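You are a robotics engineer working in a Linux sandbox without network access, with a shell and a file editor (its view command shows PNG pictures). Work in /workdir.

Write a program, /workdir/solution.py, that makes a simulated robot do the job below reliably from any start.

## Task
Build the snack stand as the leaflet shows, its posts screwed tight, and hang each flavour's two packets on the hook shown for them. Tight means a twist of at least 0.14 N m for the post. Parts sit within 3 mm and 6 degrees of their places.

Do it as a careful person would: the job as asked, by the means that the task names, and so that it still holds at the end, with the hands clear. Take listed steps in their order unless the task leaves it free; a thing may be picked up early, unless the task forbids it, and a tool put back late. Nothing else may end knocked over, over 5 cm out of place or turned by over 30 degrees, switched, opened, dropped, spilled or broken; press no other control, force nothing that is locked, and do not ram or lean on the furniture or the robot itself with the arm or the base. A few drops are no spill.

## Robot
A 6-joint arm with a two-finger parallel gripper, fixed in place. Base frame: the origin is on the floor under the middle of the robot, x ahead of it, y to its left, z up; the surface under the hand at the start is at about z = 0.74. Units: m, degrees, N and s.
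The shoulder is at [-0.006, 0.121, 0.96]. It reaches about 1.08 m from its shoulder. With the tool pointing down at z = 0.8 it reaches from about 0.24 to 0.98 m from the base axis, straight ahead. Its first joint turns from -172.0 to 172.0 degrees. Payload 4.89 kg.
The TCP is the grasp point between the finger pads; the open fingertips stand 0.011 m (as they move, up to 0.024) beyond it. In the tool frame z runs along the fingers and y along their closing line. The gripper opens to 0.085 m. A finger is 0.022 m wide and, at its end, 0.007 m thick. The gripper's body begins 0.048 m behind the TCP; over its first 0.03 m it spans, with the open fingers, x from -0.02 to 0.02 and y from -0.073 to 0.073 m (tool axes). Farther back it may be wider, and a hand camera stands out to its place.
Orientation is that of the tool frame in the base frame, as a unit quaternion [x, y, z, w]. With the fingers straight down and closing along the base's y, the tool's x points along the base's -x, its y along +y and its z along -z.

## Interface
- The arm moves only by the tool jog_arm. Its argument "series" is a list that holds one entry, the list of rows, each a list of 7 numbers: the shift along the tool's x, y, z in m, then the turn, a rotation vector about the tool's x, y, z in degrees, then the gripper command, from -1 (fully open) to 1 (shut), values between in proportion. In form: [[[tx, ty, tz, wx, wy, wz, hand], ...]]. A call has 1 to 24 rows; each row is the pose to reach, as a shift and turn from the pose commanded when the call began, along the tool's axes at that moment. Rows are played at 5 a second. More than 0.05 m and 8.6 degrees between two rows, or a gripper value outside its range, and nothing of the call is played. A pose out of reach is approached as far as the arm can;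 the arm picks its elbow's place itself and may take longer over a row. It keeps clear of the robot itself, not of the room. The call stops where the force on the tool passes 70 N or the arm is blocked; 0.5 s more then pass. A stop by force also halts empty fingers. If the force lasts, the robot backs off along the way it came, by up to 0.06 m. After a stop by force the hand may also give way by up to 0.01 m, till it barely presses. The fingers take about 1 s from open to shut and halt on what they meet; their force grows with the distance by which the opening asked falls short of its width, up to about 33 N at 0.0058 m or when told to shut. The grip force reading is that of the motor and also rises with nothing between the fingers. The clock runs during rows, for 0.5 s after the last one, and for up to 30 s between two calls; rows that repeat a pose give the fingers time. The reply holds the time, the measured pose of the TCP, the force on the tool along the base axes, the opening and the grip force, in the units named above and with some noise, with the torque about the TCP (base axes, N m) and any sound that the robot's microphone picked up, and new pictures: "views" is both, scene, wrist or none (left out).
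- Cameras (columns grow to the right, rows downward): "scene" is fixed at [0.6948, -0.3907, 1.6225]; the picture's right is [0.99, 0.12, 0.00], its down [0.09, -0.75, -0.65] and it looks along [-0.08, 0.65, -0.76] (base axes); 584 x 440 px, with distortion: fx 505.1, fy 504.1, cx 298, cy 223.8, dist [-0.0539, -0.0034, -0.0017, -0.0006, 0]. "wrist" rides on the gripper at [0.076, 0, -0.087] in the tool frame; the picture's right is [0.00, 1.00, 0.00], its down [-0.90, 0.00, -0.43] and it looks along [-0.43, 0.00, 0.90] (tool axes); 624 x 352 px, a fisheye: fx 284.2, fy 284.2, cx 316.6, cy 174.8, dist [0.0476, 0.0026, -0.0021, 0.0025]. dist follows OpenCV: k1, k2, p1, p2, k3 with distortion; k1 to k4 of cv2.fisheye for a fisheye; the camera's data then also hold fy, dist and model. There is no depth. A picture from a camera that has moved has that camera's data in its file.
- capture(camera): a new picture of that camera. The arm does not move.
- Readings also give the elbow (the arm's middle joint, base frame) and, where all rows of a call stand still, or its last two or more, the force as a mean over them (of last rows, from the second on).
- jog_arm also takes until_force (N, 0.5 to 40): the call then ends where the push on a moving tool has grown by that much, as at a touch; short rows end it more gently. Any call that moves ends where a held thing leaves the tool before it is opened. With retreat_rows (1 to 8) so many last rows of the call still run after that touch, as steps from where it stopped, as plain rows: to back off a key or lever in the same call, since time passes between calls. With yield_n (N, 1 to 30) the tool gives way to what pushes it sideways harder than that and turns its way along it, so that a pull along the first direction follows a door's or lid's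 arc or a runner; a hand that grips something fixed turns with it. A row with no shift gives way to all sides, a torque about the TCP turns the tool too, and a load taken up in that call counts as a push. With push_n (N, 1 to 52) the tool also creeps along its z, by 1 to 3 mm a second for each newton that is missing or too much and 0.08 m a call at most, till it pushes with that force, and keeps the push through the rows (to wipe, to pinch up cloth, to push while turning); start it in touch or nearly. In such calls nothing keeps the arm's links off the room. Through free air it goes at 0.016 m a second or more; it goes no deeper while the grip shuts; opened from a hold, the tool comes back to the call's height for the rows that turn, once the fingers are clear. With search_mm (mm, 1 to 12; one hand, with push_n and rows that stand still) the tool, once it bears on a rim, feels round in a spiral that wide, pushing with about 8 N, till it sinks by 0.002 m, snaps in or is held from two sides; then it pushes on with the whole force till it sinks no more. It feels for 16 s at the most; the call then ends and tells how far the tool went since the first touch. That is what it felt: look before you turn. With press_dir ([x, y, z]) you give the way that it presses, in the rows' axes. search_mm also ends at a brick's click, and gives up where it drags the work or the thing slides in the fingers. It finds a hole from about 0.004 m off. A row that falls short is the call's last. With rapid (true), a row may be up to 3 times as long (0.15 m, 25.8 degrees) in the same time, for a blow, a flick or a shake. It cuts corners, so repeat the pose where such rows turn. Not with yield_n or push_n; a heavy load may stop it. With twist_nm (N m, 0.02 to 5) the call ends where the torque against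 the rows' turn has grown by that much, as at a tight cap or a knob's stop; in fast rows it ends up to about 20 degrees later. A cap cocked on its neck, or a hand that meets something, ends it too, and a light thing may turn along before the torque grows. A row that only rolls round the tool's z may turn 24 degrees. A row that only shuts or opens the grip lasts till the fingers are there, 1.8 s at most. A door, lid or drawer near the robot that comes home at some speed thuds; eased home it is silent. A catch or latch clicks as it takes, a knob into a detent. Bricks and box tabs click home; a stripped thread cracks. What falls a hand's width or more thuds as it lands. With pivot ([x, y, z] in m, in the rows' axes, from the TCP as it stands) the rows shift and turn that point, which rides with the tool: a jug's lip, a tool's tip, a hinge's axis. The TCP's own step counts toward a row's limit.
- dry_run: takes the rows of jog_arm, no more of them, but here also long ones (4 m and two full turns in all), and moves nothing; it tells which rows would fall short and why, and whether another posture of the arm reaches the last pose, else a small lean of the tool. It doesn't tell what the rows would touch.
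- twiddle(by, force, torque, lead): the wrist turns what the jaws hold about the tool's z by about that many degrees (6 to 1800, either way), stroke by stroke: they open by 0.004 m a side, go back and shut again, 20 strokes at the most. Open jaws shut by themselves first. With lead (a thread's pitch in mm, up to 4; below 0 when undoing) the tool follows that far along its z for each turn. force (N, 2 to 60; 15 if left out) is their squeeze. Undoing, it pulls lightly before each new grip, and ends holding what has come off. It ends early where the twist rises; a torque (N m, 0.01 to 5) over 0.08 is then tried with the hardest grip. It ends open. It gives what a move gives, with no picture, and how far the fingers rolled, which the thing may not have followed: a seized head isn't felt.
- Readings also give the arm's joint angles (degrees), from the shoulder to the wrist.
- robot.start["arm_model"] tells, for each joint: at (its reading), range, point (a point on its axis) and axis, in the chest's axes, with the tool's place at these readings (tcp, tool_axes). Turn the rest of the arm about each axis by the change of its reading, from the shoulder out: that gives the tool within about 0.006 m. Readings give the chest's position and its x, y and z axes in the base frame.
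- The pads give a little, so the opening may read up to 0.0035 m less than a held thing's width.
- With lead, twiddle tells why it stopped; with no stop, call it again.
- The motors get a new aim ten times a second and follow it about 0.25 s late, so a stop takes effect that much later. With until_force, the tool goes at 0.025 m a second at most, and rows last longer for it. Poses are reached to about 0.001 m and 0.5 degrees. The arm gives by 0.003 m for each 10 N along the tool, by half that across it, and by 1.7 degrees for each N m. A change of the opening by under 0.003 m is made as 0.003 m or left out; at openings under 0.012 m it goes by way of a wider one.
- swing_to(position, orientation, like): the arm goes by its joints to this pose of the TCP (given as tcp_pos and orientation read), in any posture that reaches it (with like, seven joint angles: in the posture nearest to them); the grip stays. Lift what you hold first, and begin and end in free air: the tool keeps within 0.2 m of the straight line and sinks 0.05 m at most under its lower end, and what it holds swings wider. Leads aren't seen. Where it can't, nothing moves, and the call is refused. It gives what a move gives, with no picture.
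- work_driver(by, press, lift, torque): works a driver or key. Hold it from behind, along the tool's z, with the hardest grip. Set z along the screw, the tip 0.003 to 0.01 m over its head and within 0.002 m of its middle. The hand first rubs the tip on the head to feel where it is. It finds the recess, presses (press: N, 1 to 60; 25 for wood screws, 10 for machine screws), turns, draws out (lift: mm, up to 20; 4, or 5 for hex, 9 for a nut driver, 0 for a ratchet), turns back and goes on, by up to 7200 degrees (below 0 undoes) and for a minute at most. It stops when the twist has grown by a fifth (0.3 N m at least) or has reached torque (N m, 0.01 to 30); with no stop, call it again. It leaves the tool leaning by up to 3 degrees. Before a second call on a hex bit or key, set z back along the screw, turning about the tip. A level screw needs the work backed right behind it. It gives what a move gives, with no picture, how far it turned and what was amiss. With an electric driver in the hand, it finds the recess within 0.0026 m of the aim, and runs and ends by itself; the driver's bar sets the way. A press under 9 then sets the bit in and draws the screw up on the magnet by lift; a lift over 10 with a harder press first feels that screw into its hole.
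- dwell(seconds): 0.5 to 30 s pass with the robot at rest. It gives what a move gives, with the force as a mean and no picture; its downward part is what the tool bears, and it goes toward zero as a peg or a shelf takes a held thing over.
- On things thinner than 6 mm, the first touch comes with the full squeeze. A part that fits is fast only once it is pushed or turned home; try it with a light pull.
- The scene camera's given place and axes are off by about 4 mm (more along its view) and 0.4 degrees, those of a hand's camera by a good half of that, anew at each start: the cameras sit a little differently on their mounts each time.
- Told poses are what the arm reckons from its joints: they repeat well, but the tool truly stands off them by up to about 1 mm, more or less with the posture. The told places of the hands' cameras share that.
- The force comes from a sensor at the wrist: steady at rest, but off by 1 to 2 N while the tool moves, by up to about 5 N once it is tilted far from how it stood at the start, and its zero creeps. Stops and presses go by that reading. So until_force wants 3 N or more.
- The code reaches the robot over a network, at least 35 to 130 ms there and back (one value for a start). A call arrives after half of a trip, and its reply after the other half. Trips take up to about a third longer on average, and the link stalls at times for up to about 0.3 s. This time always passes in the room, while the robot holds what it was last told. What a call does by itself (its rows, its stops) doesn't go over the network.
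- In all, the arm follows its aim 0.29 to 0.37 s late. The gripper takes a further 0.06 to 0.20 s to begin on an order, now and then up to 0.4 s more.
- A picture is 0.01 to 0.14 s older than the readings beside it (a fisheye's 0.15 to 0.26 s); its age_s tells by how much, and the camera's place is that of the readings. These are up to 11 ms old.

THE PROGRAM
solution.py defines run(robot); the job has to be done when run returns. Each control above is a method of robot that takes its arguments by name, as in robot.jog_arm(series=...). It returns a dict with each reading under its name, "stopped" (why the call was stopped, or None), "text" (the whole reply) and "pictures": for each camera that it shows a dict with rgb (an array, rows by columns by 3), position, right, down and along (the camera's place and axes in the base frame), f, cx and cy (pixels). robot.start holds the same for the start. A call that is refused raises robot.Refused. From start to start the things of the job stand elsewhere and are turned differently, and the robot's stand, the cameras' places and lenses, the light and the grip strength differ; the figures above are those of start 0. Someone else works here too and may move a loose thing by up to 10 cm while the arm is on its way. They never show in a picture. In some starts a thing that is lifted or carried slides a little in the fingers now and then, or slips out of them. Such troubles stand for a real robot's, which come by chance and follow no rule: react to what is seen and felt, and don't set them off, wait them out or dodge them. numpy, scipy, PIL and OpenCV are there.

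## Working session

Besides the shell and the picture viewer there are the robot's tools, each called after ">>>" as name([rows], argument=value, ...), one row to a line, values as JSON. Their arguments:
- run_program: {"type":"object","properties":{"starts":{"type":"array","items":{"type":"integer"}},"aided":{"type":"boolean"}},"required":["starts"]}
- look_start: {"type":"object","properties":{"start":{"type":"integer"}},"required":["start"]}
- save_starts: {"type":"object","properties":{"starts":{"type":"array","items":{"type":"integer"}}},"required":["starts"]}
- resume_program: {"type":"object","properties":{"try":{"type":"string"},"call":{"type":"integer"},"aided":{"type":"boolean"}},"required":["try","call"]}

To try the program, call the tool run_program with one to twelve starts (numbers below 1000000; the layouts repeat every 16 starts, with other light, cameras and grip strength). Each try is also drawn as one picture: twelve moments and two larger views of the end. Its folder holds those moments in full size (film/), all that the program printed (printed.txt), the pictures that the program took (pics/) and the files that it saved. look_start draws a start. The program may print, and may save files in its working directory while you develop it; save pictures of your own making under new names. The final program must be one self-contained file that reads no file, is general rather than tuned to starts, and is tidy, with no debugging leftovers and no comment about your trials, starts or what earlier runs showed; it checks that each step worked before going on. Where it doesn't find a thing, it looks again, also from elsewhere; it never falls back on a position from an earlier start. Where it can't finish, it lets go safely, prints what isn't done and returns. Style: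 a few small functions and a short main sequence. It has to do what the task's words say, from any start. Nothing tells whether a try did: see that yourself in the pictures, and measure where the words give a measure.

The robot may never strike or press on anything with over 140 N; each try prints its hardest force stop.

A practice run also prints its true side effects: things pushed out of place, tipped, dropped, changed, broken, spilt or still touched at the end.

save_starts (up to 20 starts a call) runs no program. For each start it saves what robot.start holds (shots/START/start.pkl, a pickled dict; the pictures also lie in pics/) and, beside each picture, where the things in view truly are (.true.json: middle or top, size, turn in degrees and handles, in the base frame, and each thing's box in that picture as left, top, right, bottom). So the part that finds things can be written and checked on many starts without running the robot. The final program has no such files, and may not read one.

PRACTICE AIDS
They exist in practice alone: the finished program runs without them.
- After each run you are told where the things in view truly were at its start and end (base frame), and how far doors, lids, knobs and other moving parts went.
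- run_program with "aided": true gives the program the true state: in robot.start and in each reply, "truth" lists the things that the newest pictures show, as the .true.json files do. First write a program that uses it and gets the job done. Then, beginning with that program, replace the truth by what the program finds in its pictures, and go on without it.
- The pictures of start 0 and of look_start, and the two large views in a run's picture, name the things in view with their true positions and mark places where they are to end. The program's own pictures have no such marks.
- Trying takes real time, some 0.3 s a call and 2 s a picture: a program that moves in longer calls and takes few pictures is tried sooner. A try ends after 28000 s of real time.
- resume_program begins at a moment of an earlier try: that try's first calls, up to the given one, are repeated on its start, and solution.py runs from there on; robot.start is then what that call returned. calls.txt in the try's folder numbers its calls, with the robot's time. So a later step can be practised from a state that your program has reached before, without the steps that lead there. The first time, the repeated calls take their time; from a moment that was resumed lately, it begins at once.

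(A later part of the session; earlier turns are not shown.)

```bash
cd /workdir && cat src/c_view.py src/d_search.py
```

```text
# ---------------------------------------------------------------- pictures

# Each colour as soft ranges (out, in, in, out) of hue, saturation, value and chroma, the table being grey.
COLOURS = {
    "red": dict(hue=(-35, -25, 7, 12), saturation=(0.15, 0.3), chroma=(0.08, 0.16)),
    "orange": dict(hue=(5, 10, 20, 25), saturation=(0.15, 0.3), chroma=(0.08, 0.16)),
    "wood": dict(hue=(20, 25, 37, 42), saturation=(0.18, 0.28), chroma=(0.05, 0.1)),
    "yellow": dict(hue=(36, 42, 85, 95), saturation=(0.3, 0.45), chroma=(0.06, 0.12)),
    "blue": dict(hue=(214, 220, 250, 265), saturation=(0.17, 0.28), chroma=(0.06, 0.12)),
    "black": dict(value=(0.58, 0.38), chroma=(0.16, 0.1)),
    "white": dict(saturation=(0.25, 0.15), value=(0.4, 0.6)),
    "metal": dict(saturation=(0.3, 0.12), value=(0.25, 0.4)),
    "table": dict(saturation=(0.08, 0.04), value=(0.4, 0.55)),
}


class Lens:
    """What is learnt about the hand camera: its true seat and the table's colour in it."""

    def __init__(self):
        self.seat = np.eye(4)
        self.grey = np.full(3, 175.0)

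    def balance(self, views):
        """Takes the commonest pale colour next to the colourful things for the table's."""
        samples = []
        for view in views:
            _, saturation, value = cv2.split(cv2.cvtColor(view.rgb, cv2.COLOR_RGB2HSV))
            near = cv2.dilate(((saturation > 110) & (value > 80)).astype(np.uint8), np.ones((41, 41)))
            samples.append(cv2.blur(view.rgb, (5, 5))[(near > 0) & (saturation < 70) & (value > 90)][::5])
        pale = np.concatenate(samples).astype(float)
        tint = pale[:, [0, 2]] / pale[:, [1]]
        counts, *bins = np.histogram2d(*tint.T, bins=60, range=[(0.7, 1.3)] * 2)
        peak = np.unravel_index(cv2.blur(counts, (3, 3)).argmax(), counts.shape)
        common = abs(tint - [edges[i] + 0.005 for edges, i in zip(bins, peak)]).max(1) < 0.025
        self.grey = np.percentile(pale[common], 65, axis=0)
        for view in views:
            view.maps.clear()


class View:
    """One picture of the hand camera, with the hand's place."""

    def __init__(self, reply, lens):
        self.data = reply["pictures"]["wrist"]
        self.rgb, self.lens, self.maps = self.data["rgb"], lens, {}
        axes = np.array([self.data[name] for name in ("right", "down", "along")]).T
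        self.told = pose(self.data["position"], Rotation.from_matrix(axes).as_matrix())
        self.hand = Thing("hand", tool_pose(reply), hand_parts(round(reply["gripper_width"] / MM)))

    @property
    def eye(self):
        return (self.told @ self.lens.seat)[:3, 3]

    def project(self, points):
        x, y, z = np.moveaxis(carry(inverse(self.told @ self.lens.seat), points), -1, 0)
        radius = np.hypot(x, y) + 1e-9
        a = np.minimum(np.arctan2(radius, z), 1.5)
        scale = a * np.polyval([*self.data["dist"][3::-1], 1], a * a) / radius
        return np.stack([self.data["f"] * x * scale + self.data["cx"],
                         self.data["fy"] * y * scale + self.data["cy"]], -1)

    def map(self, colour):
        """How well each pixel fits a colour, 0 to 255; "clear" is what the hand leaves open."""
        if colour.startswith("not "):
            return 255 - self.map(colour[4:])
        if colour not in self.maps:
            self.maps[colour] = self.clear_area() if colour == "clear" else self.colour_area(colour)
        return self.maps[colour]

    def colour_area(self, colour):
        balanced = cv2.GaussianBlur((self.rgb / self.lens.grey).astype(np.float32), (3, 3), 0.6)
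        hue, saturation, value = cv2.split(cv2.cvtColor(balanced, cv2.COLOR_RGB2HSV))
        measures = dict(hue=(hue + 60) % 360 - 60, saturation=saturation, value=value, chroma=saturation * value)
        fit = 255.0
        for name, bounds in COLOURS[colour].items():
            for out, within in (bounds[:2], bounds[:-3:-1])[:len(bounds) // 2]:
                fit = fit * np.clip((measures[name] - out) / (within - out), 0, 1)
        return fit.astype(np.uint8)

    def clear_area(self):
        area = np.zeros(self.rgb.shape[:2], np.uint8)
        cv2.circle(area, (round(self.data["cx"]), round(self.data["cy"])), 305, 255, -1)
        for part in self.hand.parts:
            corners = self.project(carry(self.hand.pose, part.corners)).round().astype(np.int32)
            cv2.fillConvexPoly(area, cv2.convexHull(corners), 0)
        return cv2.erode(area, np.ones((5, 5)), borderValue=0)


def tool_pose(reply):
    return pose(reply["tcp_pos"], Rotation.from_quat(reply["orientation"]).as_matrix())


def sample(image, pixels):
    pixels = pixels.astype(np.float32)
    return cv2.remap(image, pixels[..., 0], pixels[..., 1], cv2.INTER_LINEAR).astype(np.float32)


def first_hits(eye, rays, things):
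    """How far each ray goes till it meets a part, and that part's colour."""
    distance, colour = np.full(len(rays), np.inf), np.full(len(rays), None)
    for thing in things:
        start, along = carry(inverse(thing.pose), eye), rays @ thing.pose[:3, :3]
        for part in thing.parts:
            offset = part.centre - start
            near = np.nonzero(offset @ offset - (along @ offset) ** 2 < part.radius ** 2)[0]
            if len(near):
                slope = along[near] @ part.planes[:, :3].T + 1e-12
                reach = -(part.planes[:, :3] @ start + part.planes[:, 3]) / slope
                enter = np.where(slope < 0, reach, 0).max(1)
                hit = (enter < np.where(slope > 0, reach, np.inf).min(1)) & (enter < distance[near])
                distance[near[hit]] = enter[hit]
                colour[near[hit]] = "black" if thing.kind == "hand" else part.colour
    return distance, colour


# ---------------------------------------------------------------- measuring by outlines

class Outline:
    """The points of a thing's outline that a view should show against another colour."""

    def __init__(self, thing, view, others):
        self.thing, self.view = thing, view
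        eye = carry(inverse(thing.pose), view.eye)
        points, outward, owners = [], [], []
        for part in (part for part in thing.parts if part.colour):
            a, b = part.outline(eye)
            spacing = max(0.014 * np.linalg.norm(part.centre - eye), part.radius / 20)
            ends = np.r_[0, np.cumsum(np.linalg.norm(b - a, axis=1))]
            steps = np.interp(np.arange(spacing / 2, ends[-1], spacing), ends, np.arange(len(ends)))
            edge = steps.astype(int)
            spots = a[edge] + (b - a)[edge] * (steps % 1)[:, None]
            across = unit(np.cross((b - a)[edge], spots - eye))
            points.append(spots)
            outward.append(across * np.sign((across * (spots - part.centre)).sum(1))[:, None])
            owners += [part] * len(spots)
        points, colours = np.concatenate(points), np.array([part.colour for part in owners])
        distance = np.linalg.norm(points - eye, axis=1)
        outward = np.concatenate(outward) * distance[:, None] / view.data["f"]
        keep = sample(view.map("clear"), view.project(carry(thing.pose, points))[None])[0] > 250
        keep |= thing is view.hand
        scene = list(dict.fromkeys([thing, view.hand, *others]))
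        for side in (-1, 2.5):
            depth, colour = first_hits(view.eye, unit(carry(thing.pose, points + side * outward) - view.eye), scene)
            keep &= depth > distance - np.where((side < 0) & (colour == colours), 25, 4) * MM
        keep &= np.array([own == f"not {behind}" if own.startswith("not ") else own != behind
                          for own, behind in zip(colours, colour)])
        self.points, self.outward, self.colours = points[keep], outward[keep], colours[keep]
        self.owners = np.array([id(part) for part in owners])[keep]

    def pixels(self, offset=0):
        return self.view.project(carry(self.thing.pose, self.points + offset))

    def match(self, reach):
        """Looks across the outline, reach pixels each way, for the edge with the right colour inside."""
        pixels = self.pixels()
        self.normals = unit(self.pixels(self.outward) - pixels)
        offsets = np.arange(-reach - 2, reach + 2.1, 0.5)
        lines = pixels[:, None] + self.normals[:, None] * offsets[:, None]
        shades = sample(self.view.rgb, lines) / self.view.lens.grey
        contrast = np.linalg.norm(shades[:, 5:-3] - shades[:, 3:-5], axis=2)
        fits = np.zeros(lines.shape[:2])
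        for colour in set(self.colours):
            fits[self.colours == colour] = sample(self.view.map(colour), lines[self.colours == colour]) / 255
        score = contrast * np.clip(fits[:, :-8] - 0.8 * fits[:, 8:], 0, 1)
        best = (score / (1 + (offsets[4:-4] / reach) ** 2)).argmax(1)
        rows = np.arange(len(best))
        around = np.clip(best[:, None] + np.arange(-3, 4), 0, contrast.shape[1] - 1)
        weights = contrast[rows[:, None], around]
        weights = np.clip(weights - 0.6 * weights.max(1, keepdims=True), 1e-9, None)
        found = (offsets[4:-4][around] * weights).sum(1) / weights.sum(1)
        self.targets, self.valid = pixels + self.normals * found[:, None], score[rows, best] > 0.02

    def errors(self):
        return ((self.pixels() - self.targets) * self.normals).sum(1)[self.valid]


def adjust(outlines, place, spreads, reaches):
    """Finds the step for place(step) that lays the outlines on their edges; spreads bound each value."""
    spreads = np.array(spreads, float)
    step, free = np.zeros(len(spreads)), np.nonzero(spreads)[0]

    def errors(trial):
        place(trial)
        return np.concatenate([outline.errors() for outline in outlines])

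    for reach in reaches:
        for outline in outlines:
            outline.match(reach)
        error = errors(step)
        slopes = np.array([errors(step + 0.1 * np.eye(len(step))[i]) - error for i in free]).T / 0.1
        prior, change = np.diag(4 / spreads[free] ** 2), np.zeros(len(free))
        for tolerance in np.geomspace(reach, reach / 4, 5):
            weighted = slopes.T / (1 + ((error + slopes @ change) / tolerance) ** 2) ** 2
            change = -np.linalg.solve(weighted @ slopes + prior, weighted @ error + prior @ step[free])
        step[free] += change
        place(step)


def found_share(outlines):
    """How much of the outlines lies on edges; small parts count as much as large ones."""
    owners, counts = np.unique(np.concatenate([outline.owners for outline in outlines]), return_counts=True)
    hits = np.concatenate([outline.owners[outline.valid][abs(outline.errors()) < 1.2] for outline in outlines])
    return np.average((hits == owners[:, None]).sum(1) / counts, weights=np.minimum(counts, 15))


def outlines_of(things, views, scene):
    outlines = (Outline(thing, view, scene) for thing in things for view in views)
    return [outline for outline in outlines if len(outline.points) > 2]


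def measure(group, views, scene, spreads, frame=None, reaches=(6, 4, 2, 2)):
    """Moves a rigid group of things onto its outline and tells what share of the outline was found.

    The spreads are the likely shifts (mm) and turns (degrees) along the frame's axes.
    The share is nan for a group that is out of sight.
    """
    frame = pose(group[0].centre()) if frame is None else frame
    relative = [inverse(frame) @ thing.pose for thing in group]
    outlines = outlines_of(group, views, scene + group)

    def place(step):
        moved = frame @ twist(step)
        for thing, local in zip(group, relative):
            thing.pose = moved @ local

    if sum(len(outline.points) for outline in outlines) < 15:
        return np.nan
    adjust(outlines, place, spreads, reaches)
    return found_share(outlines)


def calibrate(lens, foot, views):
    """Finds the camera's true seat from the open fingers and from the foot, seen from many sides."""
    for reaches in ((12, 8, 5, 3), (3, 2, 2)):
        outlines = outlines_of([foot], views, []) + [Outline(view.hand, view, []) for view in views]
        seat, start = lens.seat, foot.pose

        def place(step):
            lens.seat = seat @ twist(step[:6])
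            foot.pose = start @ shift(*step[6:8]) @ turn("z", step[8])

        adjust(outlines, place, (10, 10, 10, 2, 2, 2, 20, 20, 5), reaches)

# ---------------------------------------------------------------- searching

def around(half_x, half_y, z, count=4):
    xs, ys = np.linspace(-half_x, half_x, count + 2)[1:-1], np.linspace(-half_y, half_y, count + 2)[1:-1]
    return grid((-half_x, half_x), ys, z) + grid(xs, (-half_y, half_y), z)


def packet_probes(colour):
    return [(colour, 3, grid((-24, -12, 12, 24), 0, (84, 102))), (colour, 2, grid((-23, 23), 0, (33, 66))),
            ("white", 1, grid((-20, -10, 0, 10, 20), 0, 48)),
            ("not " + colour, 3, grid((-37, 37), 0, (66, 102)) + grid((-20, 0, 20), 0, 118))]


# Spots on and beside each thing, as (colour, weight, points), that tell it from others.
PROBES = {
    "foot": [("red", 2, around(129, 57, 8)), ("not red", 2, around(142, 69, 8)),
             ("white", 1, grid(range(-50, 51, 10), -45, 8))],
    "post": [("black", 3, around(7, 7, 122, 2)), ("not black", 2, around(22, 22, 122, 2)),
             ("metal", 1, grid(0, 0, 152))],
    "rail": [("red", 1, grid(np.linspace(-123, 123, 12), 0, 12)),
             ("not red", 1, grid((-90, -30, 30, 90), (-16, 16), 12) + grid((-135, 135), 0, 12))],
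    "hook": [("metal", 2, grid((-5, 5), 0, (0, 12))), ("metal", 2, grid(0, range(-75, -20, 10), -11)),
             ("not metal", 3, grid((-18, 18), 0, 12) + grid((-10, 10), (-70, -50, -30), -11))],
    "sign": [("yellow", 1, grid(np.linspace(-123, 123, 8), 0, (26, 68)) + grid(ENDS, 0, 10)),
             ("not yellow", 1, grid((-136, 136), 0, 68) + grid((-90, -30, 30, 90), 0, 86))],
    "hook board": [("wood", 1, around(129, 119, 10)), ("not wood", 1, around(142, 132, 10))],
    "packet board": [("wood", 1, around(119, 104, 10)), ("not wood", 1, around(132, 117, 10))],
    "leaflet": [("red", 2, sheet((-135, 0, 85, 135, 185), [25])), ("red", 1, sheet((-135, 0, 135), [112])),
                ("white", 2, sheet((-190, -80, -55, 55), (25, 112)))],
    **{colour: packet_probes(colour) for colour in FLAVOURS},
}

ON_BOARD = shift(z=10)
RESTS = {
    "foot": [shift()], "hook board": [shift()], "packet board": [shift()], "leaflet": [shift()],
    "post": [ON_BOARD], "rail": [ON_BOARD], "sign": [ON_BOARD], "hook": [shift(z=40) @ turn("x", 2)],
    **{colour: [shift(z=5), shift(0, -54, 12) @ turn("x", -90)] for colour in FLAVOURS},
}


class Chart:
    """Colours over a square of the table, level by level, as the views agree on them."""

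    CELL = 3 * MM

    def __init__(self, views, centre, half):
        self.views, self.levels, self.size = views, {}, int(2 * half / self.CELL)
        self.corner = np.array(centre[:2]) - half

    def level(self, colour, height):
        if (colour, height) not in self.levels:
            steps = np.arange(0, self.size + 2, 3) * self.CELL
            xs, ys = np.meshgrid(self.corner[0] + steps, self.corner[1] + steps, indexing="ij")
            points = np.stack([xs, ys, np.full_like(xs, TABLE + height * MM)], -1)
            fine = np.stack(np.meshgrid(*[np.arange(self.size) / 3] * 2), -1)
            total, seen = 0.0, 0.3
            for view in self.views:
                pixels = sample(view.project(points).astype(np.float32), fine)
                clear = sample(view.map("clear"), pixels) / 255
                total, seen = total + clear * sample(view.map(colour), pixels), seen + clear
            self.levels[colour, height] = (total / seen).astype(np.uint8)
        return self.levels[colour, height]

    def matches(self, kind, rest):
        """Sets the thing's first probe on each cell of its colour and gives the best poses with their scores."""
        groups = [(colour, weight, carry(rest, np.array(points) * MM)) for colour, weight, points in PROBES[kind]]
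        anchor, total = groups[0][2][0] * (1, 1, 0), sum(weight for _, weight, _ in groups)
        extent = max(np.linalg.norm((points - anchor)[:, :2], axis=1).max() for _, _, points in groups)
        border = int(extent / self.CELL) + 2
        levels = [[np.pad(self.level(colour, 2 * round(z / MM / 2)), border) for z in points[:, 2]]
                  for colour, _, points in groups]
        cells = np.flatnonzero(cv2.dilate(levels[0][0], np.ones((3, 3))) > 70)
        width = self.size + 2 * border
        best, yaws = np.zeros((2, len(cells)))
        for yaw in np.linspace(0, 360, int(extent * 900), endpoint=False):
            score, spin = 1.0, turn("z", yaw)[:2, :3].T / self.CELL
            for maps, (_, weight, points) in zip(levels, groups):
                offsets = ((points - anchor) @ spin).round().astype(int) @ (width, 1)
                hits = sum(level.take(cells + offset).astype(np.uint16) for level, offset in zip(maps, offsets))
                score = score * (0.05 + hits / np.float32(268 * len(maps))) ** (weight / total)
            yaws[score > best] = yaw
            best = np.maximum(best, score)
        places = self.corner + (np.c_[divmod(cells, width)] - border) * self.CELL
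        return [(best[i], pose([*places[i], TABLE]) @ turn("z", yaws[i]) @ pose(-anchor) @ rest)
                for i in np.argsort(-best)[:1500] if best[i] > 0.35]

    def guesses(self, kind):
        """The likeliest distinct poses of such a thing, best first."""
        found = sorted((match for rest in RESTS[kind] for match in self.matches(kind, rest)), key=lambda m: -m[0])
        marks = np.concatenate([part.corners[:1] for part in SHAPES[kind]])
        taken = np.zeros((0, *marks.shape))
        for score, where in found:
            spots = carry(where, marks)
            if (np.linalg.norm(taken - spots, axis=2).max(1) > 20 * MM).all():
                taken = np.r_[taken, [spots]]
                yield score, where


FIXTURES = ("packet board", "hook board", "leaflet")
LEVEL = (10, 10, 0, 0, 0, 10)
SURE, LIKELY = 0.7, 0.45


def overlaps(thing, others):
    skin, below = thing.skin(), () if thing.kind in FIXTURES else FIXTURES + ("foot",)
    return any((other.distances(skin) < 2).mean() > 0.2 for other in others if other.kind not in below)


def fit(thing, views, scene):
    """Settles a guess on its outline and tells the share found."""
    spreads = (10, 10, 5, 5, 5, 10) if thing.kind in FLAVOURS else (10, 10, 3, 1, 1, 10)
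    if thing.kind in FIXTURES + ("foot",):
        spreads = LEVEL
    measure([thing], views, scene, spreads)
    share = measure([thing], views, scene, spreads, reaches=(3, 2))
    if spreads is not LEVEL:
        thing.set_on_table()
    return share


def find(kind, count, chart, known):
    """Up to count things of a kind that fit the pictures and are none of the known ones."""
    found, fair = [], []
    guesses = ((score, Thing(kind, where)) for score, where in itertools.islice(chart.guesses(kind), 100)
               if kind not in FIXTURES or angle(where[:3, 1], where[:3, 3] * (1, 1, 0)) < 90)
    fresh = (guess for guess in guesses if not overlaps(guess[1], known + found))
    for score, thing in itertools.islice(fresh, 6 + 2 * count):
        share = fit(thing, chart.views, known + found)
        if share > SURE and not overlaps(thing, known + found):
            found.append(thing)
        elif share > LIKELY:
            fair.append((share + score / 2, thing))
        if len(found) == count:
            break
    for _, thing in sorted(fair, key=lambda pair: -pair[0]):
        if len(found) < count and not overlaps(thing, known + found):
            found.append(thing)
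    return found
```

```bash
cd /workdir && cat src/e_arm.py src/f_plan.py
```

```text
# ---------------------------------------------------------------- the arm

DOWN = turn("y", 180)
SHOULDER = np.array([0.06, 0.0, 0.96])
STRETCH, ROLL = 0.812, 168
WIDE = 85


class Posture:
    """How the arm stands for a pose of the tool."""

    def __init__(self, tool):
        outer = tool[:3, 3] - 0.2422 * tool[:3, 2]
        x, y, _ = outer - SHOULDER
        swing = np.arctan2(y, x) - np.arcsin(0.134 / max(np.hypot(x, y), 0.134))
        self.side = np.array([-np.sin(swing), np.cos(swing), 0])
        link = unit(cross(tool[:3, 2], self.side))
        self.wrist = np.array([outer, outer - 0.1 * link, outer - 0.1 * link - 0.134 * self.side])
        self.stretch = np.linalg.norm(self.wrist[2] - SHOULDER)
        self.roll = np.degrees(np.arctan2(link @ tool[:3, 1], -link @ tool[:3, 0]))
        self.possible = (0.25 < self.stretch < STRETCH and abs(self.roll) < ROLL
                         and abs(tool[:3, 2] @ self.side) < 0.87 and tool[2, 2] < -0.45)


def rolled(tool, roll):
    return tool @ turn("z", roll - Posture(tool).roll)


def lifted(tool, load, height):
    """The pose raised till the load's points are at that height, leaning outward where the arm is too short."""
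    points = carry(tool, load)
    pivot, side = pose(points[points[:, 2].argmin()]), Posture(tool).side
    for lean in range(45):
        high = pivot @ twist([0, 0, 0, *(-lean * side)]) @ inverse(pivot) @ tool
        high[2, 3] += max(height - carry(high, load)[:, 2].min(), 0)
        if Posture(high).stretch < STRETCH:
            break
    return high


def ascent(tool, load, height):
    """Poses straight up from this one till the load is at that height."""
    lowest = carry(tool, load)[:, 2].min()
    levels = np.linspace(lowest, height, max(int((height - lowest) / 0.04) + 2, 0))
    return [tool] + [lifted(tool, load, level) for level in levels[1:]]


def crossing(start, end):
    """Poses from one place to another that keep the wrist's roll within its range."""
    ends = np.array([[*tool[:3, 3], *tool[:3, 2], Posture(tool).roll] for tool in (start, end)])
    change = ends[1] - ends[0]
    turning = np.hypot(abs(change[6]) + abs(bearing(start[:3, 3]) - bearing(end[:3, 3])), angle(*ends[:, 3:6]))
    for values in np.linspace(*ends, int(max(np.linalg.norm(change[:3]) / 0.042, turning / 6)) + 2):
        z = unit(values[3:6])
        y = unit(cross(z, (1, 0, 0)))
        yield rolled(pose(values[:3], np.c_[cross(y, z), y, z]), values[6])


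class Arm:
    """Moves the robot and keeps track of the pose and opening that it was told."""

    def __init__(self, robot):
        self.robot, self.reply, self.opening = robot, robot.start, WIDE
        self.aim = self.tool

    @property
    def tool(self):
        return tool_pose(self.reply)

    @property
    def width(self):
        return self.reply["gripper_width"] / MM

    def jog(self, poses, views="none", **guard):
        """One call; tells whether it ended at a touch that was asked for."""
        steps = [untwist(inverse(self.aim) @ tool) for tool in poses]
        rows = [[*map(float, step * (MM, MM, MM, 1, 1, 1)), 1 - 2 * self.opening / WIDE] for step in steps]
        self.reply = self.robot.jog_arm(series=[rows], views=views, **guard)
        stopped = self.reply["stopped"]
        self.aim = self.tool if stopped else poses[-1]
        if stopped and "as much as was asked" not in stopped:
            raise Trouble(stopped)
        return bool(stopped)

    def follow(self, poses, stride=45, **guard):
        """Goes through the poses in strides of so many millimetres; tells whether a touch ended it."""
        rows = []
        for start, end in zip([self.aim, *poses], poses):
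            step = untwist(inverse(start) @ end)
            effort = max(np.linalg.norm(step[:3]) / stride, np.linalg.norm(step[3:]) / 6.5)
            rows += [start @ twist(step * share) for share in np.linspace(0, 1, int(effort + 1.999))[1:]]
        return any(self.jog(rows[first:first + 22], **guard) for first in range(0, len(rows), 22))

    def settle(self, tool):
        """Goes to a pose nearby and corrects what the readings show to be left."""
        self.follow([tool], stride=15)
        self.jog([tool] * 2)
        error = untwist(inverse(self.aim) @ self.tool)
        self.aim = self.aim @ twist(error * 0.7)

    def grip(self, opening):
        self.opening = opening
        for _ in range(2):
            try:
                return self.jog([self.aim] * 3)
            except Trouble:
                pass

    def picture(self):
        self.jog([self.aim] * 2, views="wrist")
        return self.reply

    def tighten(self):
        """Screws down what is between the fingers; tells whether it came tight."""
        self.reply = self.robot.twiddle(by=1800, lead=1.25, torque=0.2, force=20)
        self.aim, self.opening = self.tool, round(self.width)
        return "rose to the torque" in self.reply["text"]


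# ---------------------------------------------------------------- planning

# The camera, the housing opposite it and the wrist, in the tool's frame.
BULK = [box(None, (30, 97), (-16, 16), (-122, -76)), box(None, (-58, -30), (-25, 25), (-135, -74)),
        rod(None, (0, 0, -72), (0, 0, -300), 84)]
MARGINS = {"leaflet": 20, "foot": 0.5, "hook board": 0.5, "packet board": 0.5}


@lru_cache(None)
def hand_corners(opening):
    return np.concatenate([part.corners for part in hand_parts(opening) + BULK])


class Grasp:
    """A way to hold a thing: the fingertips go bite millimetres past a point on it, turned and tilted."""

    def __init__(self, kind, point, yaw, tilt, width, bite, cost):
        self.kind, self.width, self.cost = kind, width, cost
        self.closing = width - 5.5 if kind in FLAVOURS and width > 20 else 0
        self.opening, self.release = width + (10 if width > 50 else 16), max(width + 8, 14)
        tip = fingertip(self.closing or width)
        self.tool = shift(*point) @ turn("z", yaw) @ turn("y", tilt) @ DOWN @ shift(z=bite - tip)

    @cached_property
    def back(self):
        """The step back along the fingers that takes them clear of the thing."""
        points = Thing(self.kind, inverse(self.tool)).skin() / MM
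        return shift(z=points[abs(points[:, 0]) < 14, 2].min() - fingertip(self.opening) - 14)


@lru_cache(None)
def grasps(kind):
    if kind == "post":
        return [Grasp(kind, (0, 0, 122), yaw, tilt, 25, 13, abs(tilt) / 10)
                for yaw, tilt in grid(range(0, 360, 30), (0, -10, 10, -20, 20, -30, 30, -45, 45))]
    if kind in ("rail", "sign"):
        height, width, bite = (10, 6, 5) if kind == "rail" else (58, 4, 12)
        return [Grasp(kind, (x if yaw else -x, 0, height), yaw, tilt, width, bite, abs(tilt) / 10 + (50 - x) / 25)
                for x, yaw, tilt in grid((50, 0, -50), (0, 180), (0, -15, 15))]
    if kind == "hook":
        return [Grasp(kind, (0, 0, 10), yaw, tilt, 18 if yaw % 180 else 5, 4, abs(tilt) / 10 + yaw % 180 / 60)
                for yaw, tilt in grid((0, 90, 180, 270), (0, -15, 15))]
    from_top = [Grasp(kind, (0, y, 96), yaw, tilt, 58, 8, abs(tilt) / 10 + abs(y) / 10)
                for y, yaw, tilt in grid((0, -3, 3), (90, 270), (0, -15, 15, -30, 30, -45, 45))]
    by_seal = [Grasp(kind, (0, 0, 98), yaw, tilt, 2, 8, 8 + abs(tilt) / 10)
               for yaw, tilt in grid((0, 180), (0, -20, 20, -40, 40))]
    from_face = []
    for z, yaw, side, lean in grid((12, 28, 45, 62, 76), (90, 270), (-1, 1), (-50, -40, -25, 0, 20, 30, 40, 50)):
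        sine, cosine = np.sin(np.radians(lean)), np.cos(np.radians(lean))
        bite = (7 - 11 * abs(sine)) / cosine  # the pads' lower corners just clear what the packet lies on
        from_face.append(Grasp(kind, (0, 0, z + bite * sine - 11 * cosine * np.sign(lean)), yaw, side * (90 - lean),
                               58, bite, 5 + abs(lean - 40) / 40 + abs(z - 45) / 15))
    return from_top + by_seal + from_face


class Goal:
    """Where a thing is to go: its poses on the way in, from a look at a distance to its rest, on a base."""

    def __init__(self, way, base=None, seat=None, cost=0):
        self.way, self.base, self.seat, self.cost = way, base, seat, cost

    def poses(self):
        return [self.base.pose @ step for step in self.way] if self.base else self.way


class Room:
    """Tells where the hand and the wrist may go among the things."""

    def __init__(self, stand, others, ceiling):
        self.things, self.others, self.ceiling = stand + others, others, ceiling
        self.margins = [-1 if thing.kind in FLAVOURS and thing in stand else MARGINS.get(thing.kind, 1.5)
                        for thing in self.things]
        self.skins = [thing.skin() for thing in self.things]
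        self.bounds = [(skin.min(0) - 0.06, skin.max(0) + 0.06) for skin in self.skins]

    def allows(self, tool, opening, apart_from=None):
        posture, corners = Posture(tool), carry(tool, hand_corners(opening))
        wrist = np.r_[posture.wrist, (posture.wrist[1:] + posture.wrist[:-1]) / 2]
        if not posture.possible or corners[:, 2].min() < TABLE or wrist[:, 2].min() < TABLE + 0.07:
            return False
        hand, both = Thing("hand", tool, hand_parts(opening) + BULK), np.r_[corners, wrist]
        for thing, margin, skin, (low, high) in zip(self.things, self.margins, self.skins, self.bounds):
            if thing is not apart_from and (both.max(0) > low).all() and (both.min(0) < high).all():
                gaps = (hand.distances(skin).min(), thing.distances(corners).min(),
                        np.linalg.norm(skin[:, None] - wrist, axis=2).min() / MM - 60)
                if min(gaps) < margin:
                    return False
        return True

    def allows_leaving(self, tool, grasp, opening, apart_from=None):
        """Whether the open hand can draw back from this pose and rise."""
        way = [tool, tool @ twist(untwist(grasp.back) / 2), tool @ grasp.back]
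        return (all(self.allows(step, opening, apart_from) for step in way)
                and all(self.allows(step, opening, apart_from)
                        for step in ascent(way[-1], hand_corners(opening), self.ceiling)[1:]))

    def allows_taking(self, thing, grasp):
        tool, closed = thing.pose @ grasp.tool, round(grasp.closing or grasp.width)
        return (all(self.allows(shift(z=z) @ tool, closed, thing) for z in (30, 0))
                and self.allows_leaving(tool, grasp, grasp.opening))

    def allows_putting(self, thing, grasp, goal, held):
        """held is the tool's pose in the thing's frame."""
        tools = [step @ held for step in goal.poses()]
        swept = np.concatenate([Thing(thing.kind, step).skin() for step in goal.poses()[:2]])
        return (all(Posture(tool).possible for tool in tools)
                and all(other.distances(swept).min() > 3 for other in self.others if other is not thing)
                and all(self.allows(tool, round(grasp.closing or grasp.width), thing) for tool in tools[::-1])
                and self.allows_leaving(tools[-1], grasp, grasp.release, thing))

    def plan(self, choices):
        """The cheapest thing, grasp and goal that work together, out of (thing, goals) pairs."""
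        options = []
        for thing, goals in choices:
            for grasp in grasps(thing.kind):
                taking = Posture(thing.pose @ grasp.tool)
                for goal in goals if taking.possible else ():
                    putting = goal.poses()[-1] @ grasp.tool
                    if putting[2, 2] < -0.45:
                        roll = Posture(putting).roll
                        cost = grasp.cost + goal.cost + (abs(taking.roll) + abs(roll) + abs(taking.roll - roll)) / 1000
                        options.append((cost, thing, grasp, goal))
        allows_taking = lru_cache(None)(self.allows_taking)
        for _, thing, grasp, goal in sorted(options, key=lambda option: option[0]):
            if allows_taking(thing, grasp) and self.allows_putting(thing, grasp, goal, grasp.tool):
                return thing, grasp, goal
        return None
```

```bash
cd /workdir && cat src/g_bench.py src/h_job.py
```

```text
# ---------------------------------------------------------------- keeping track of the things

COUNTS = {**dict.fromkeys(FIXTURES, 1), "post": 2, "rail": 1, "sign": 1, "hook": 3, **dict.fromkeys(FLAVOURS, 2)}
# Where the camera looks from on a tour: (yaw, pitch, distance) for each of three things.
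TOUR = {"hook board": [(-20, 0, 0.37), (40, -10, 0.35)],
        "foot": [(110, 0, 0.36), (10, 20, 0.4), (0, -15, 0.33), (-110, 0, 0.36)],
        "packet board": [(-90, 0, 0.42), (-30, 10, 0.42), (30, 0, 0.42), (90, 0, 0.42)]}
GONE = 0.35


class Bench:
    """The things on the table as last seen, and the hand that moves among them."""

    def __init__(self, robot):
        self.arm, self.lens = Arm(robot), Lens()
        self.stand, self.others = [], []  # the stand begins with its foot
        self.held = self.grasp = self.hold = self.table = None

    @property
    def things(self):
        return self.stand + self.others

    def missing(self):
        counts = {kind: count - sum(thing.kind == kind for thing in self.things) for kind, count in COUNTS.items()}
        return {kind: count for kind, count in counts.items() if count > 0}

    def ceiling(self):
        """The height above which everything but the leaflet is cleared."""
        return TABLE + (0.26 if any(thing.kind == "sign" for thing in self.stand) else 0.205)

    def room(self):
        return Room(self.stand, self.others, self.ceiling())

    def load(self):
        """Points of the hand and of what it holds, in the tool's frame."""
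        corners = [carry(inverse(self.hold), part.corners) for part in self.held.parts] if self.held else []
        return np.concatenate([hand_corners(self.arm.opening), *corners])

    def rise(self):
        self.arm.follow(ascent(self.arm.aim, self.load(), self.ceiling()), stride=30)

    def travel(self, tool, opening=None, descend=True):
        """Goes up, across above everything, and down to the pose."""
        self.rise()
        self.arm.opening = opening or self.arm.opening
        load, height = self.load(), self.ceiling()
        down = ascent(lifted(tool, load, 0), load, height)[::-1]
        self.arm.follow([lifted(step, load, height) for step in crossing(self.arm.aim, down[0])])
        if descend:
            self.arm.follow(down, stride=30)

    def look(self):
        view = View(self.arm.picture(), self.lens)
        if self.held:
            self.held.pose = view.hand.pose @ inverse(self.hold)
        return view

    def view(self, target, yaw, pitch, distance):
        """A picture of a point, taken toward the bearing yaw."""
        tool = turn("z", yaw) @ DOWN @ turn("y", -pitch)
        tool[:3, 3] = target - tool[:3, :3] @ (np.array([-0.43, 0, 0.903]) * distance + (0.076, 0, -0.087))
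        self.travel(rolled(tool, np.clip(Posture(tool).roll, -150, 150)), WIDE, descend=False)
        return self.look()

    def tour(self, turned=0):
        views = []
        for kind, stations in TOUR.items():
            for thing in (thing for thing in self.things if thing.kind == kind):
                target = thing.point(z=25)
                views += [self.view(target, bearing(target) + yaw + turned, *rest) for yaw, *rest in stations]
        return views

    def survey(self):
        """Finds the foot and the boards from high up, then everything from nearer by."""
        views = []
        for bearings in ((60, 20, -20), (-60, 0, 40, 100)):
            views += [self.view(carry(turn("z", yaw), np.array([0.75, 0, TABLE])), yaw, 5, 0.58) for yaw in bearings]
            self.lens.balance(views)
            chart = Chart(views, (0.3, 0), 1.0)
            self.stand = find("foot", 1, chart, [])
            self.others = [thing for kind in FIXTURES[:2] for thing in find(kind, 1, chart, self.stand)]
            if len(self.things) == 3:
                break
        if not self.stand:
            raise Trouble("the foot is nowhere to be seen")
        views = self.tour()
        self.lens.balance(views)
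        calibrate(self.lens, self.stand[0], views)
        self.others, self.table = [], Chart(views, self.stand[0].point(), 0.62)
        self.search(self.table)
        self.locate_stand(self.table)
        if self.missing():
            self.search(Chart(self.tour(turned=35), self.stand[0].point(), 0.7))

    def search(self, chart):
        for kind, count in self.missing().items():
            self.others += find(kind, count, chart, self.things)

    def locate_stand(self, chart):
        """Sets the stand, with all that is on it, where and which way round it fits best."""
        relative = [inverse(self.stand[0].pose) @ thing.pose for thing in self.stand]
        places, trials = [self.stand[0].pose] + [where for _, where in itertools.islice(chart.guesses("foot"), 1)], []
        for place, yaw in itertools.product(places, (0, 180)):
            group = [Thing(thing.kind, place @ turn("z", yaw) @ local) for thing, local in zip(self.stand, relative)]
            trials.append((np.nan_to_num(measure(group, chart.views, self.others, LEVEL)), group))
        share, group = max(trials, key=lambda trial: trial[0])
        if share < GONE:
            raise Trouble("the stand is nowhere to be seen")
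        for thing, twin in zip(self.stand, group):
            thing.pose = twin.pose

    def is_gone(self, thing, views):
        """Whether the views should show the thing where it was, and do not."""
        scene = [other for other in self.things if other is not thing]
        return measure([Thing(thing.kind, thing.pose)], views, scene, (4, 4, 1, 1, 1, 4)) < GONE

    def review(self, place):
        """Looks round a place, and then further, for whatever is no longer where it was."""
        place = np.r_[place[:2], TABLE + 0.02]
        for wide in (False, True):
            views = self.tour(turned=35) if wide else [
                self.view(place, bearing(place) + yaw, 0, 0.4) for yaw in (-80, 0, 80)]
            chart = Chart(views, self.stand[0].point(), 0.7) if wide else Chart(views, place, 0.33)
            self.others = [thing for thing in self.others if not self.is_gone(thing, views)]
            if np.linalg.norm(self.stand[0].point() - place) < 0.25 or wide:
                self.locate_stand(chart)
            self.search(chart)
            if not self.missing():
                break

    def parkings(self, thing):
        """Goals on the bare table, well within reach and away from the stand."""
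        chart = self.table
        bare = (cv2.blur(chart.level("table", 0), (5, 5)) > 130).astype(np.uint8)
        for other in self.things:
            if other is not thing:
                cells = cv2.convexHull(((other.skin()[:, 1::-1] - chart.corner[::-1]) / chart.CELL).astype(np.int32))
                cv2.fillConvexPoly(bare, cells, 0)
                cv2.polylines(bare, [cells], True, 0, 40 if other.kind == "foot" else 1)
        gaps = cv2.distanceTransform(bare, cv2.DIST_L2, 5) * chart.CELL
        spots = chart.corner + np.argwhere(gaps[::6, ::6] > 0.03) * 6 * chart.CELL
        spots = spots[abs(np.linalg.norm(spots, axis=1) - 0.66) < 0.17]
        goals = []
        for (cost, rest), yaw in itertools.product(PARKED[thing.kind], range(0, 360, 30)):
            turned = turn("z", yaw) @ rest
            cells = ((spots[:, None] + Thing(thing.kind, turned).skin()[::7, :2] - chart.corner) / chart.CELL).astype(int)
            room = gaps[tuple(np.clip(cells, 0, chart.size - 1).T)].min(0)
            costs = np.linalg.norm(spots - self.stand[0].point()[:2], axis=1) - 10 * np.minimum(room, 0.05) + 0.5
            goals += [Goal([pose([*spots[i], TABLE + z * MM]) @ turned for z in (50, 8, 0)], cost=cost + costs[i])
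                      for i in np.argsort(costs)[[0, 12]] if room[i] > 0.02]
        return goals


PARKED = {"post": [(0, shift())], "rail": [(0, shift())], "sign": [(0, shift())], "hook": [(0, shift(z=19))],
          **{colour: [(0, shift()), (10, shift(0, -54, 8.5) @ turn("x", -90)), (10, shift(0, 54, 8.5) @ turn("x", 90))]
             for colour in FLAVOURS}}


# ---------------------------------------------------------------- handling

NUDGES = [(0, 0), (0, 1), (0, -1), (1.5, 0), (-1.5, 0), (1.5, 2), (-1.5, -2), (-1.5, 2), (1.5, -2)]


def reach_for(bench, thing, grasp):
    """Brings the open fingers round a thing, after seeing that it and its neighbours are still there."""
    arm, group = bench.arm, bench.stand if thing in bench.stand else [thing]
    bench.travel(thing.pose @ grasp.tool @ grasp.back, grasp.opening)
    spreads = LEVEL if thing in bench.stand else (8, 8, 0.3, 0.5, 0.5, 8)
    if not measure(group, [bench.look()], bench.things, spreads) > GONE:
        raise Trouble(f"the {thing.kind} is not where it was")
    thing.set_on_table()
    arm.settle(thing.pose @ grasp.tool @ grasp.back)
    if arm.follow([thing.pose @ grasp.tool], stride=4, until_force=4):
        draw_back(bench, grasp)
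        raise Trouble(f"the fingers met something at the {thing.kind}")


def draw_back(bench, grasp):
    bench.arm.follow([bench.arm.aim @ grasp.back], stride=10)


def take(bench, thing, grasp):
    arm = bench.arm
    reach_for(bench, thing, grasp)
    arm.grip(grasp.closing)
    if abs(arm.width - grasp.width + 2) > 3.9:
        arm.grip(grasp.opening)
        draw_back(bench, grasp)
        raise Trouble(f"the fingers did not close on the {thing.kind}")
    bench.held, bench.grasp, bench.hold = thing, grasp, grasp.tool
    if arm.follow([shift(z=30) @ arm.aim], stride=4, until_force=15):
        raise Trouble(f"the {thing.kind} is caught")


def measure_held(bench, view):
    """Sees how the thing sits in the fingers."""
    thing, tool = bench.held, view.hand.pose
    spreads = (3, 0.3, 0.3, 0.3, 0.2, 3 if thing.kind in FLAVOURS else 0.1)
    share = measure([thing], [view], bench.things, spreads, tool)
    bench.hold = inverse(thing.pose) @ tool
    return share


def take_aim(bench, goal):
    """Measures the held thing and its goal in one picture."""
    view = bench.look()
    measure_held(bench, view)
    if goal.base and measure(bench.stand, [view], bench.things, (3, 3, 0, 0, 0, 1)) < GONE:
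        raise Trouble("the stand is not where it was")
    if goal.base and goal.base.kind == "hook":
        measure([goal.base], [view], bench.things, (0.5, 0.3, 0.3, 0.5, 0.3, 3), goal.base.pose)


def put(bench, goal):
    """Feels the held thing into its place, trying again a little aside if it catches, and lets go."""
    arm, thing, grasp = bench.arm, bench.held, bench.grasp
    bench.travel(goal.poses()[0] @ bench.hold)
    for nudge in NUDGES:
        take_aim(bench, goal)
        way = [step @ shift(*nudge) @ bench.hold for step in goal.poses()]
        arm.settle(way[1])
        press = [] if goal.base and goal.base.kind == "hook" else [shift(z=-2) @ way[-1]]
        arm.follow(way[2:] + press, stride=2.5, until_force=4)
        measure_held(bench, bench.look())
        if np.linalg.norm((thing.point() - goal.poses()[-1][:3, 3])) < (6 if thing.kind in FLAVOURS else 3.5) * MM:
            break
        arm.follow(way[1::-1], stride=6)
    else:
        raise Trouble(f"the {thing.kind} does not go in")
    bench.held = None
    thing.set_on_table()
    arm.grip(grasp.release)
    draw_back(bench, grasp)


def recover(bench, place):
    """After trouble: sets down what is still held, and looks round."""
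    arm, thing = bench.arm, bench.held
    if thing:
        arm.grip(bench.grasp.closing)
        if arm.width < bench.grasp.width / 2 or measure_held(bench, bench.look()) < GONE / 2:
            bench.held, place = None, thing.centre()
            bench.others.remove(thing)
        else:
            room = bench.room()
            goals = sorted(bench.parkings(thing), key=lambda goal: goal.cost)
            goal = next((goal for goal in goals if room.allows_putting(thing, bench.grasp, goal, bench.hold)), None)
            put(bench, goal)
    bench.review(place)


# ---------------------------------------------------------------- the stand

class Seat:
    """A place on the stand. The way in is a list of offsets from it; on is the seat that carries it."""

    def __init__(self, name, kind, place, way, on=None):
        self.name, self.kind, self.place, self.way, self.on = name, kind, place, way, on
        self.thing, self.done = None, False

    def base(self, bench):
        return self.on.thing if self.on else bench.stand[0]

    def goals(self, bench):
        yaws = {"post": range(0, 360, 30), "hook": [0]}.get(self.kind, (0, 180))
        return [Goal([self.place @ shift(0, y, z) @ turn("z", yaw) for y, z in self.way], self.base(bench), self)
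                for yaw in yaws]


def leaflet_steps():
    """The seats, step by step as the leaflet shows them."""
    def above(*heights):
        return [(0, height) for height in heights]

    posts = [Seat(f"{side} post", "post", shift(x, 37.5, 9), above(45, 17, 5)) for side, x in zip(("left", "right"), ENDS)]
    rail = Seat("rail", "rail", shift(0, 37.5, 139), above(55, 41, 0))
    hooks = [Seat(f"hook for the {colour} packets", "hook", shift(x, 37.5, 159), above(40, 26, 0))
             for colour, x in zip(FLAVOURS, SEATS)]
    rounds = [[Seat(f"{which} {colour} packet", colour, shift(0, -out, -107.5),
                    [(out - 110, 7), (out - 92, 7), (out - 80, 6.5), (out - 68, 3.5), (0, 3.5), (0, 1)], hook)
               for colour, hook in zip(FLAVOURS, hooks)] for which, out in (("first", 22), ("second", 46))]
    sign = Seat("sign", "sign", shift(0, 37.5, 159), above(35, 21, 0))
    return [posts[:1], posts[1:], [rail], hooks, *rounds, [sign]]


def inspect(bench, seat, thing, raised=0):
    """Sees from two sides whether the thing sits in the seat."""
    target, facing = thing.point(z=CROWN[thing.kind]), bearing(bench.stand[0].pose[:3, 1])
    views = [bench.view(target, facing + side, 10, 0.25) for side in (-45, 45)]
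    measure(bench.stand, views, bench.things, (3, 3, 0, 0, 0, 1))
    share = measure([thing], views, bench.things, (4, 4, 4, 4, 4, 0 if thing.kind == "post" else 4))
    wanted = seat.base(bench).pose @ seat.place @ shift(z=raised)
    wanted = min((wanted @ turn("z", yaw) for yaw in (0, 180)), key=lambda where: angle(where[:3, 0], thing.pose[:3, 0]))
    error = untwist(inverse(wanted) @ thing.pose)
    far, skew = {"post": (3, 5), "hook": (2.8, 8), "rail": (2.5, 4), "sign": (2.5, 4)}.get(thing.kind, (18, 15))
    if not share > GONE or np.linalg.norm(error[:3]) > far or angle(wanted[:3, 2], thing.pose[:3, 2]) > skew:
        raise Trouble(f"the {seat.name} is not in its place")
    if thing.kind in ("post", "rail", "sign"):
        thing.pose = wanted


CROWN = {"post": 110, "rail": 0, "hook": 0, "sign": 30, **dict.fromkeys(FLAVOURS, 80)}


def screw_tight(bench, seat):
    post, room = seat.thing, bench.room()
    upright = [grasp for grasp in grasps("post") if grasp.cost == 0 and room.allows_taking(post, grasp)]
    if not upright:
        raise Trouble(f"the {seat.name} is out of reach")
    grasp = min(upright, key=lambda grasp: abs(Posture(post.pose @ grasp.tool).roll + 40))
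    reach_for(bench, post, grasp)
    tight = any(bench.arm.tighten() for _ in range(5))
    draw_back(bench, grasp)
    if not tight:
        raise Trouble(f"the {seat.name} does not come tight")
    post.pose = post.pose @ shift(z=-5)
    inspect(bench, seat, post)


def choose(bench, seats):
    """The next move toward filling the seats: straight there if it can be, else by way of the table."""
    room = bench.room()
    choices = [(thing, seat.goals(bench)) for seat in seats for thing in bench.others if thing.kind == seat.kind]
    wanted = list(dict.fromkeys(thing for thing, _ in choices))
    in_the_way = [other for other in bench.others if other.kind in FLAVOURS and other not in wanted
                  and any(np.linalg.norm(other.centre() - thing.centre()) < 0.15 for thing in wanted)]
    return (room.plan(choices) or room.plan([(thing, bench.parkings(thing)) for thing in wanted])
            or room.plan([(thing, bench.parkings(thing)) for thing in in_the_way]))


def clear_foot(bench):
    """Stands the packets that lie on or against the foot on the bare table."""
    for _ in range(8):
        litter = [thing for thing in bench.others if thing.kind in FLAVOURS and bench.stand[0].distances(thing.skin()).min() < 20]
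        plan = bench.room().plan([(thing, bench.parkings(thing)) for thing in litter])
        if not plan:
            return
        thing, grasp, goal = plan
        try:
            take(bench, thing, grasp)
            put(bench, goal)
        except Trouble as trouble:
            print("Looking again:", trouble)
            recover(bench, thing.centre())


def fill(bench, seats):
    """Does one step of the leaflet."""
    for _ in range(4 * len(seats) + 4):
        seats = [seat for seat in seats if not seat.done]
        if not seats:
            return
        thing = seats[0].thing
        try:
            if thing:
                screw_tight(bench, seats[0])
                seats[0].done = True
                continue
            plan = choose(bench, seats)
            if not plan:
                return
            thing, grasp, goal = plan
            take(bench, thing, grasp)
            put(bench, goal)
            if goal.seat:
                inspect(bench, goal.seat, thing, 5 if thing.kind == "post" else 0)
                bench.others.remove(thing)
                bench.stand.append(thing)
                goal.seat.thing, goal.seat.done = thing, thing.kind != "post"
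        except Trouble as trouble:
            print("Looking again:", trouble)
            recover(bench, thing.centre())


def run(robot):
    bench, steps = Bench(robot), leaflet_steps()
    try:
        bench.survey()
        clear_foot(bench)
        for seats in steps:
            fill(bench, seats)
            if not all(seat.done or seat.on for seat in seats):
                break
        bench.rise()
    except (Trouble, robot.Refused) as trouble:
        print("Stopped:", trouble)
    left = [seat.name for seats in steps for seat in seats if not seat.done]
    print("Not done: " + ", ".join(left) if left else "The stand is built and filled.")
```

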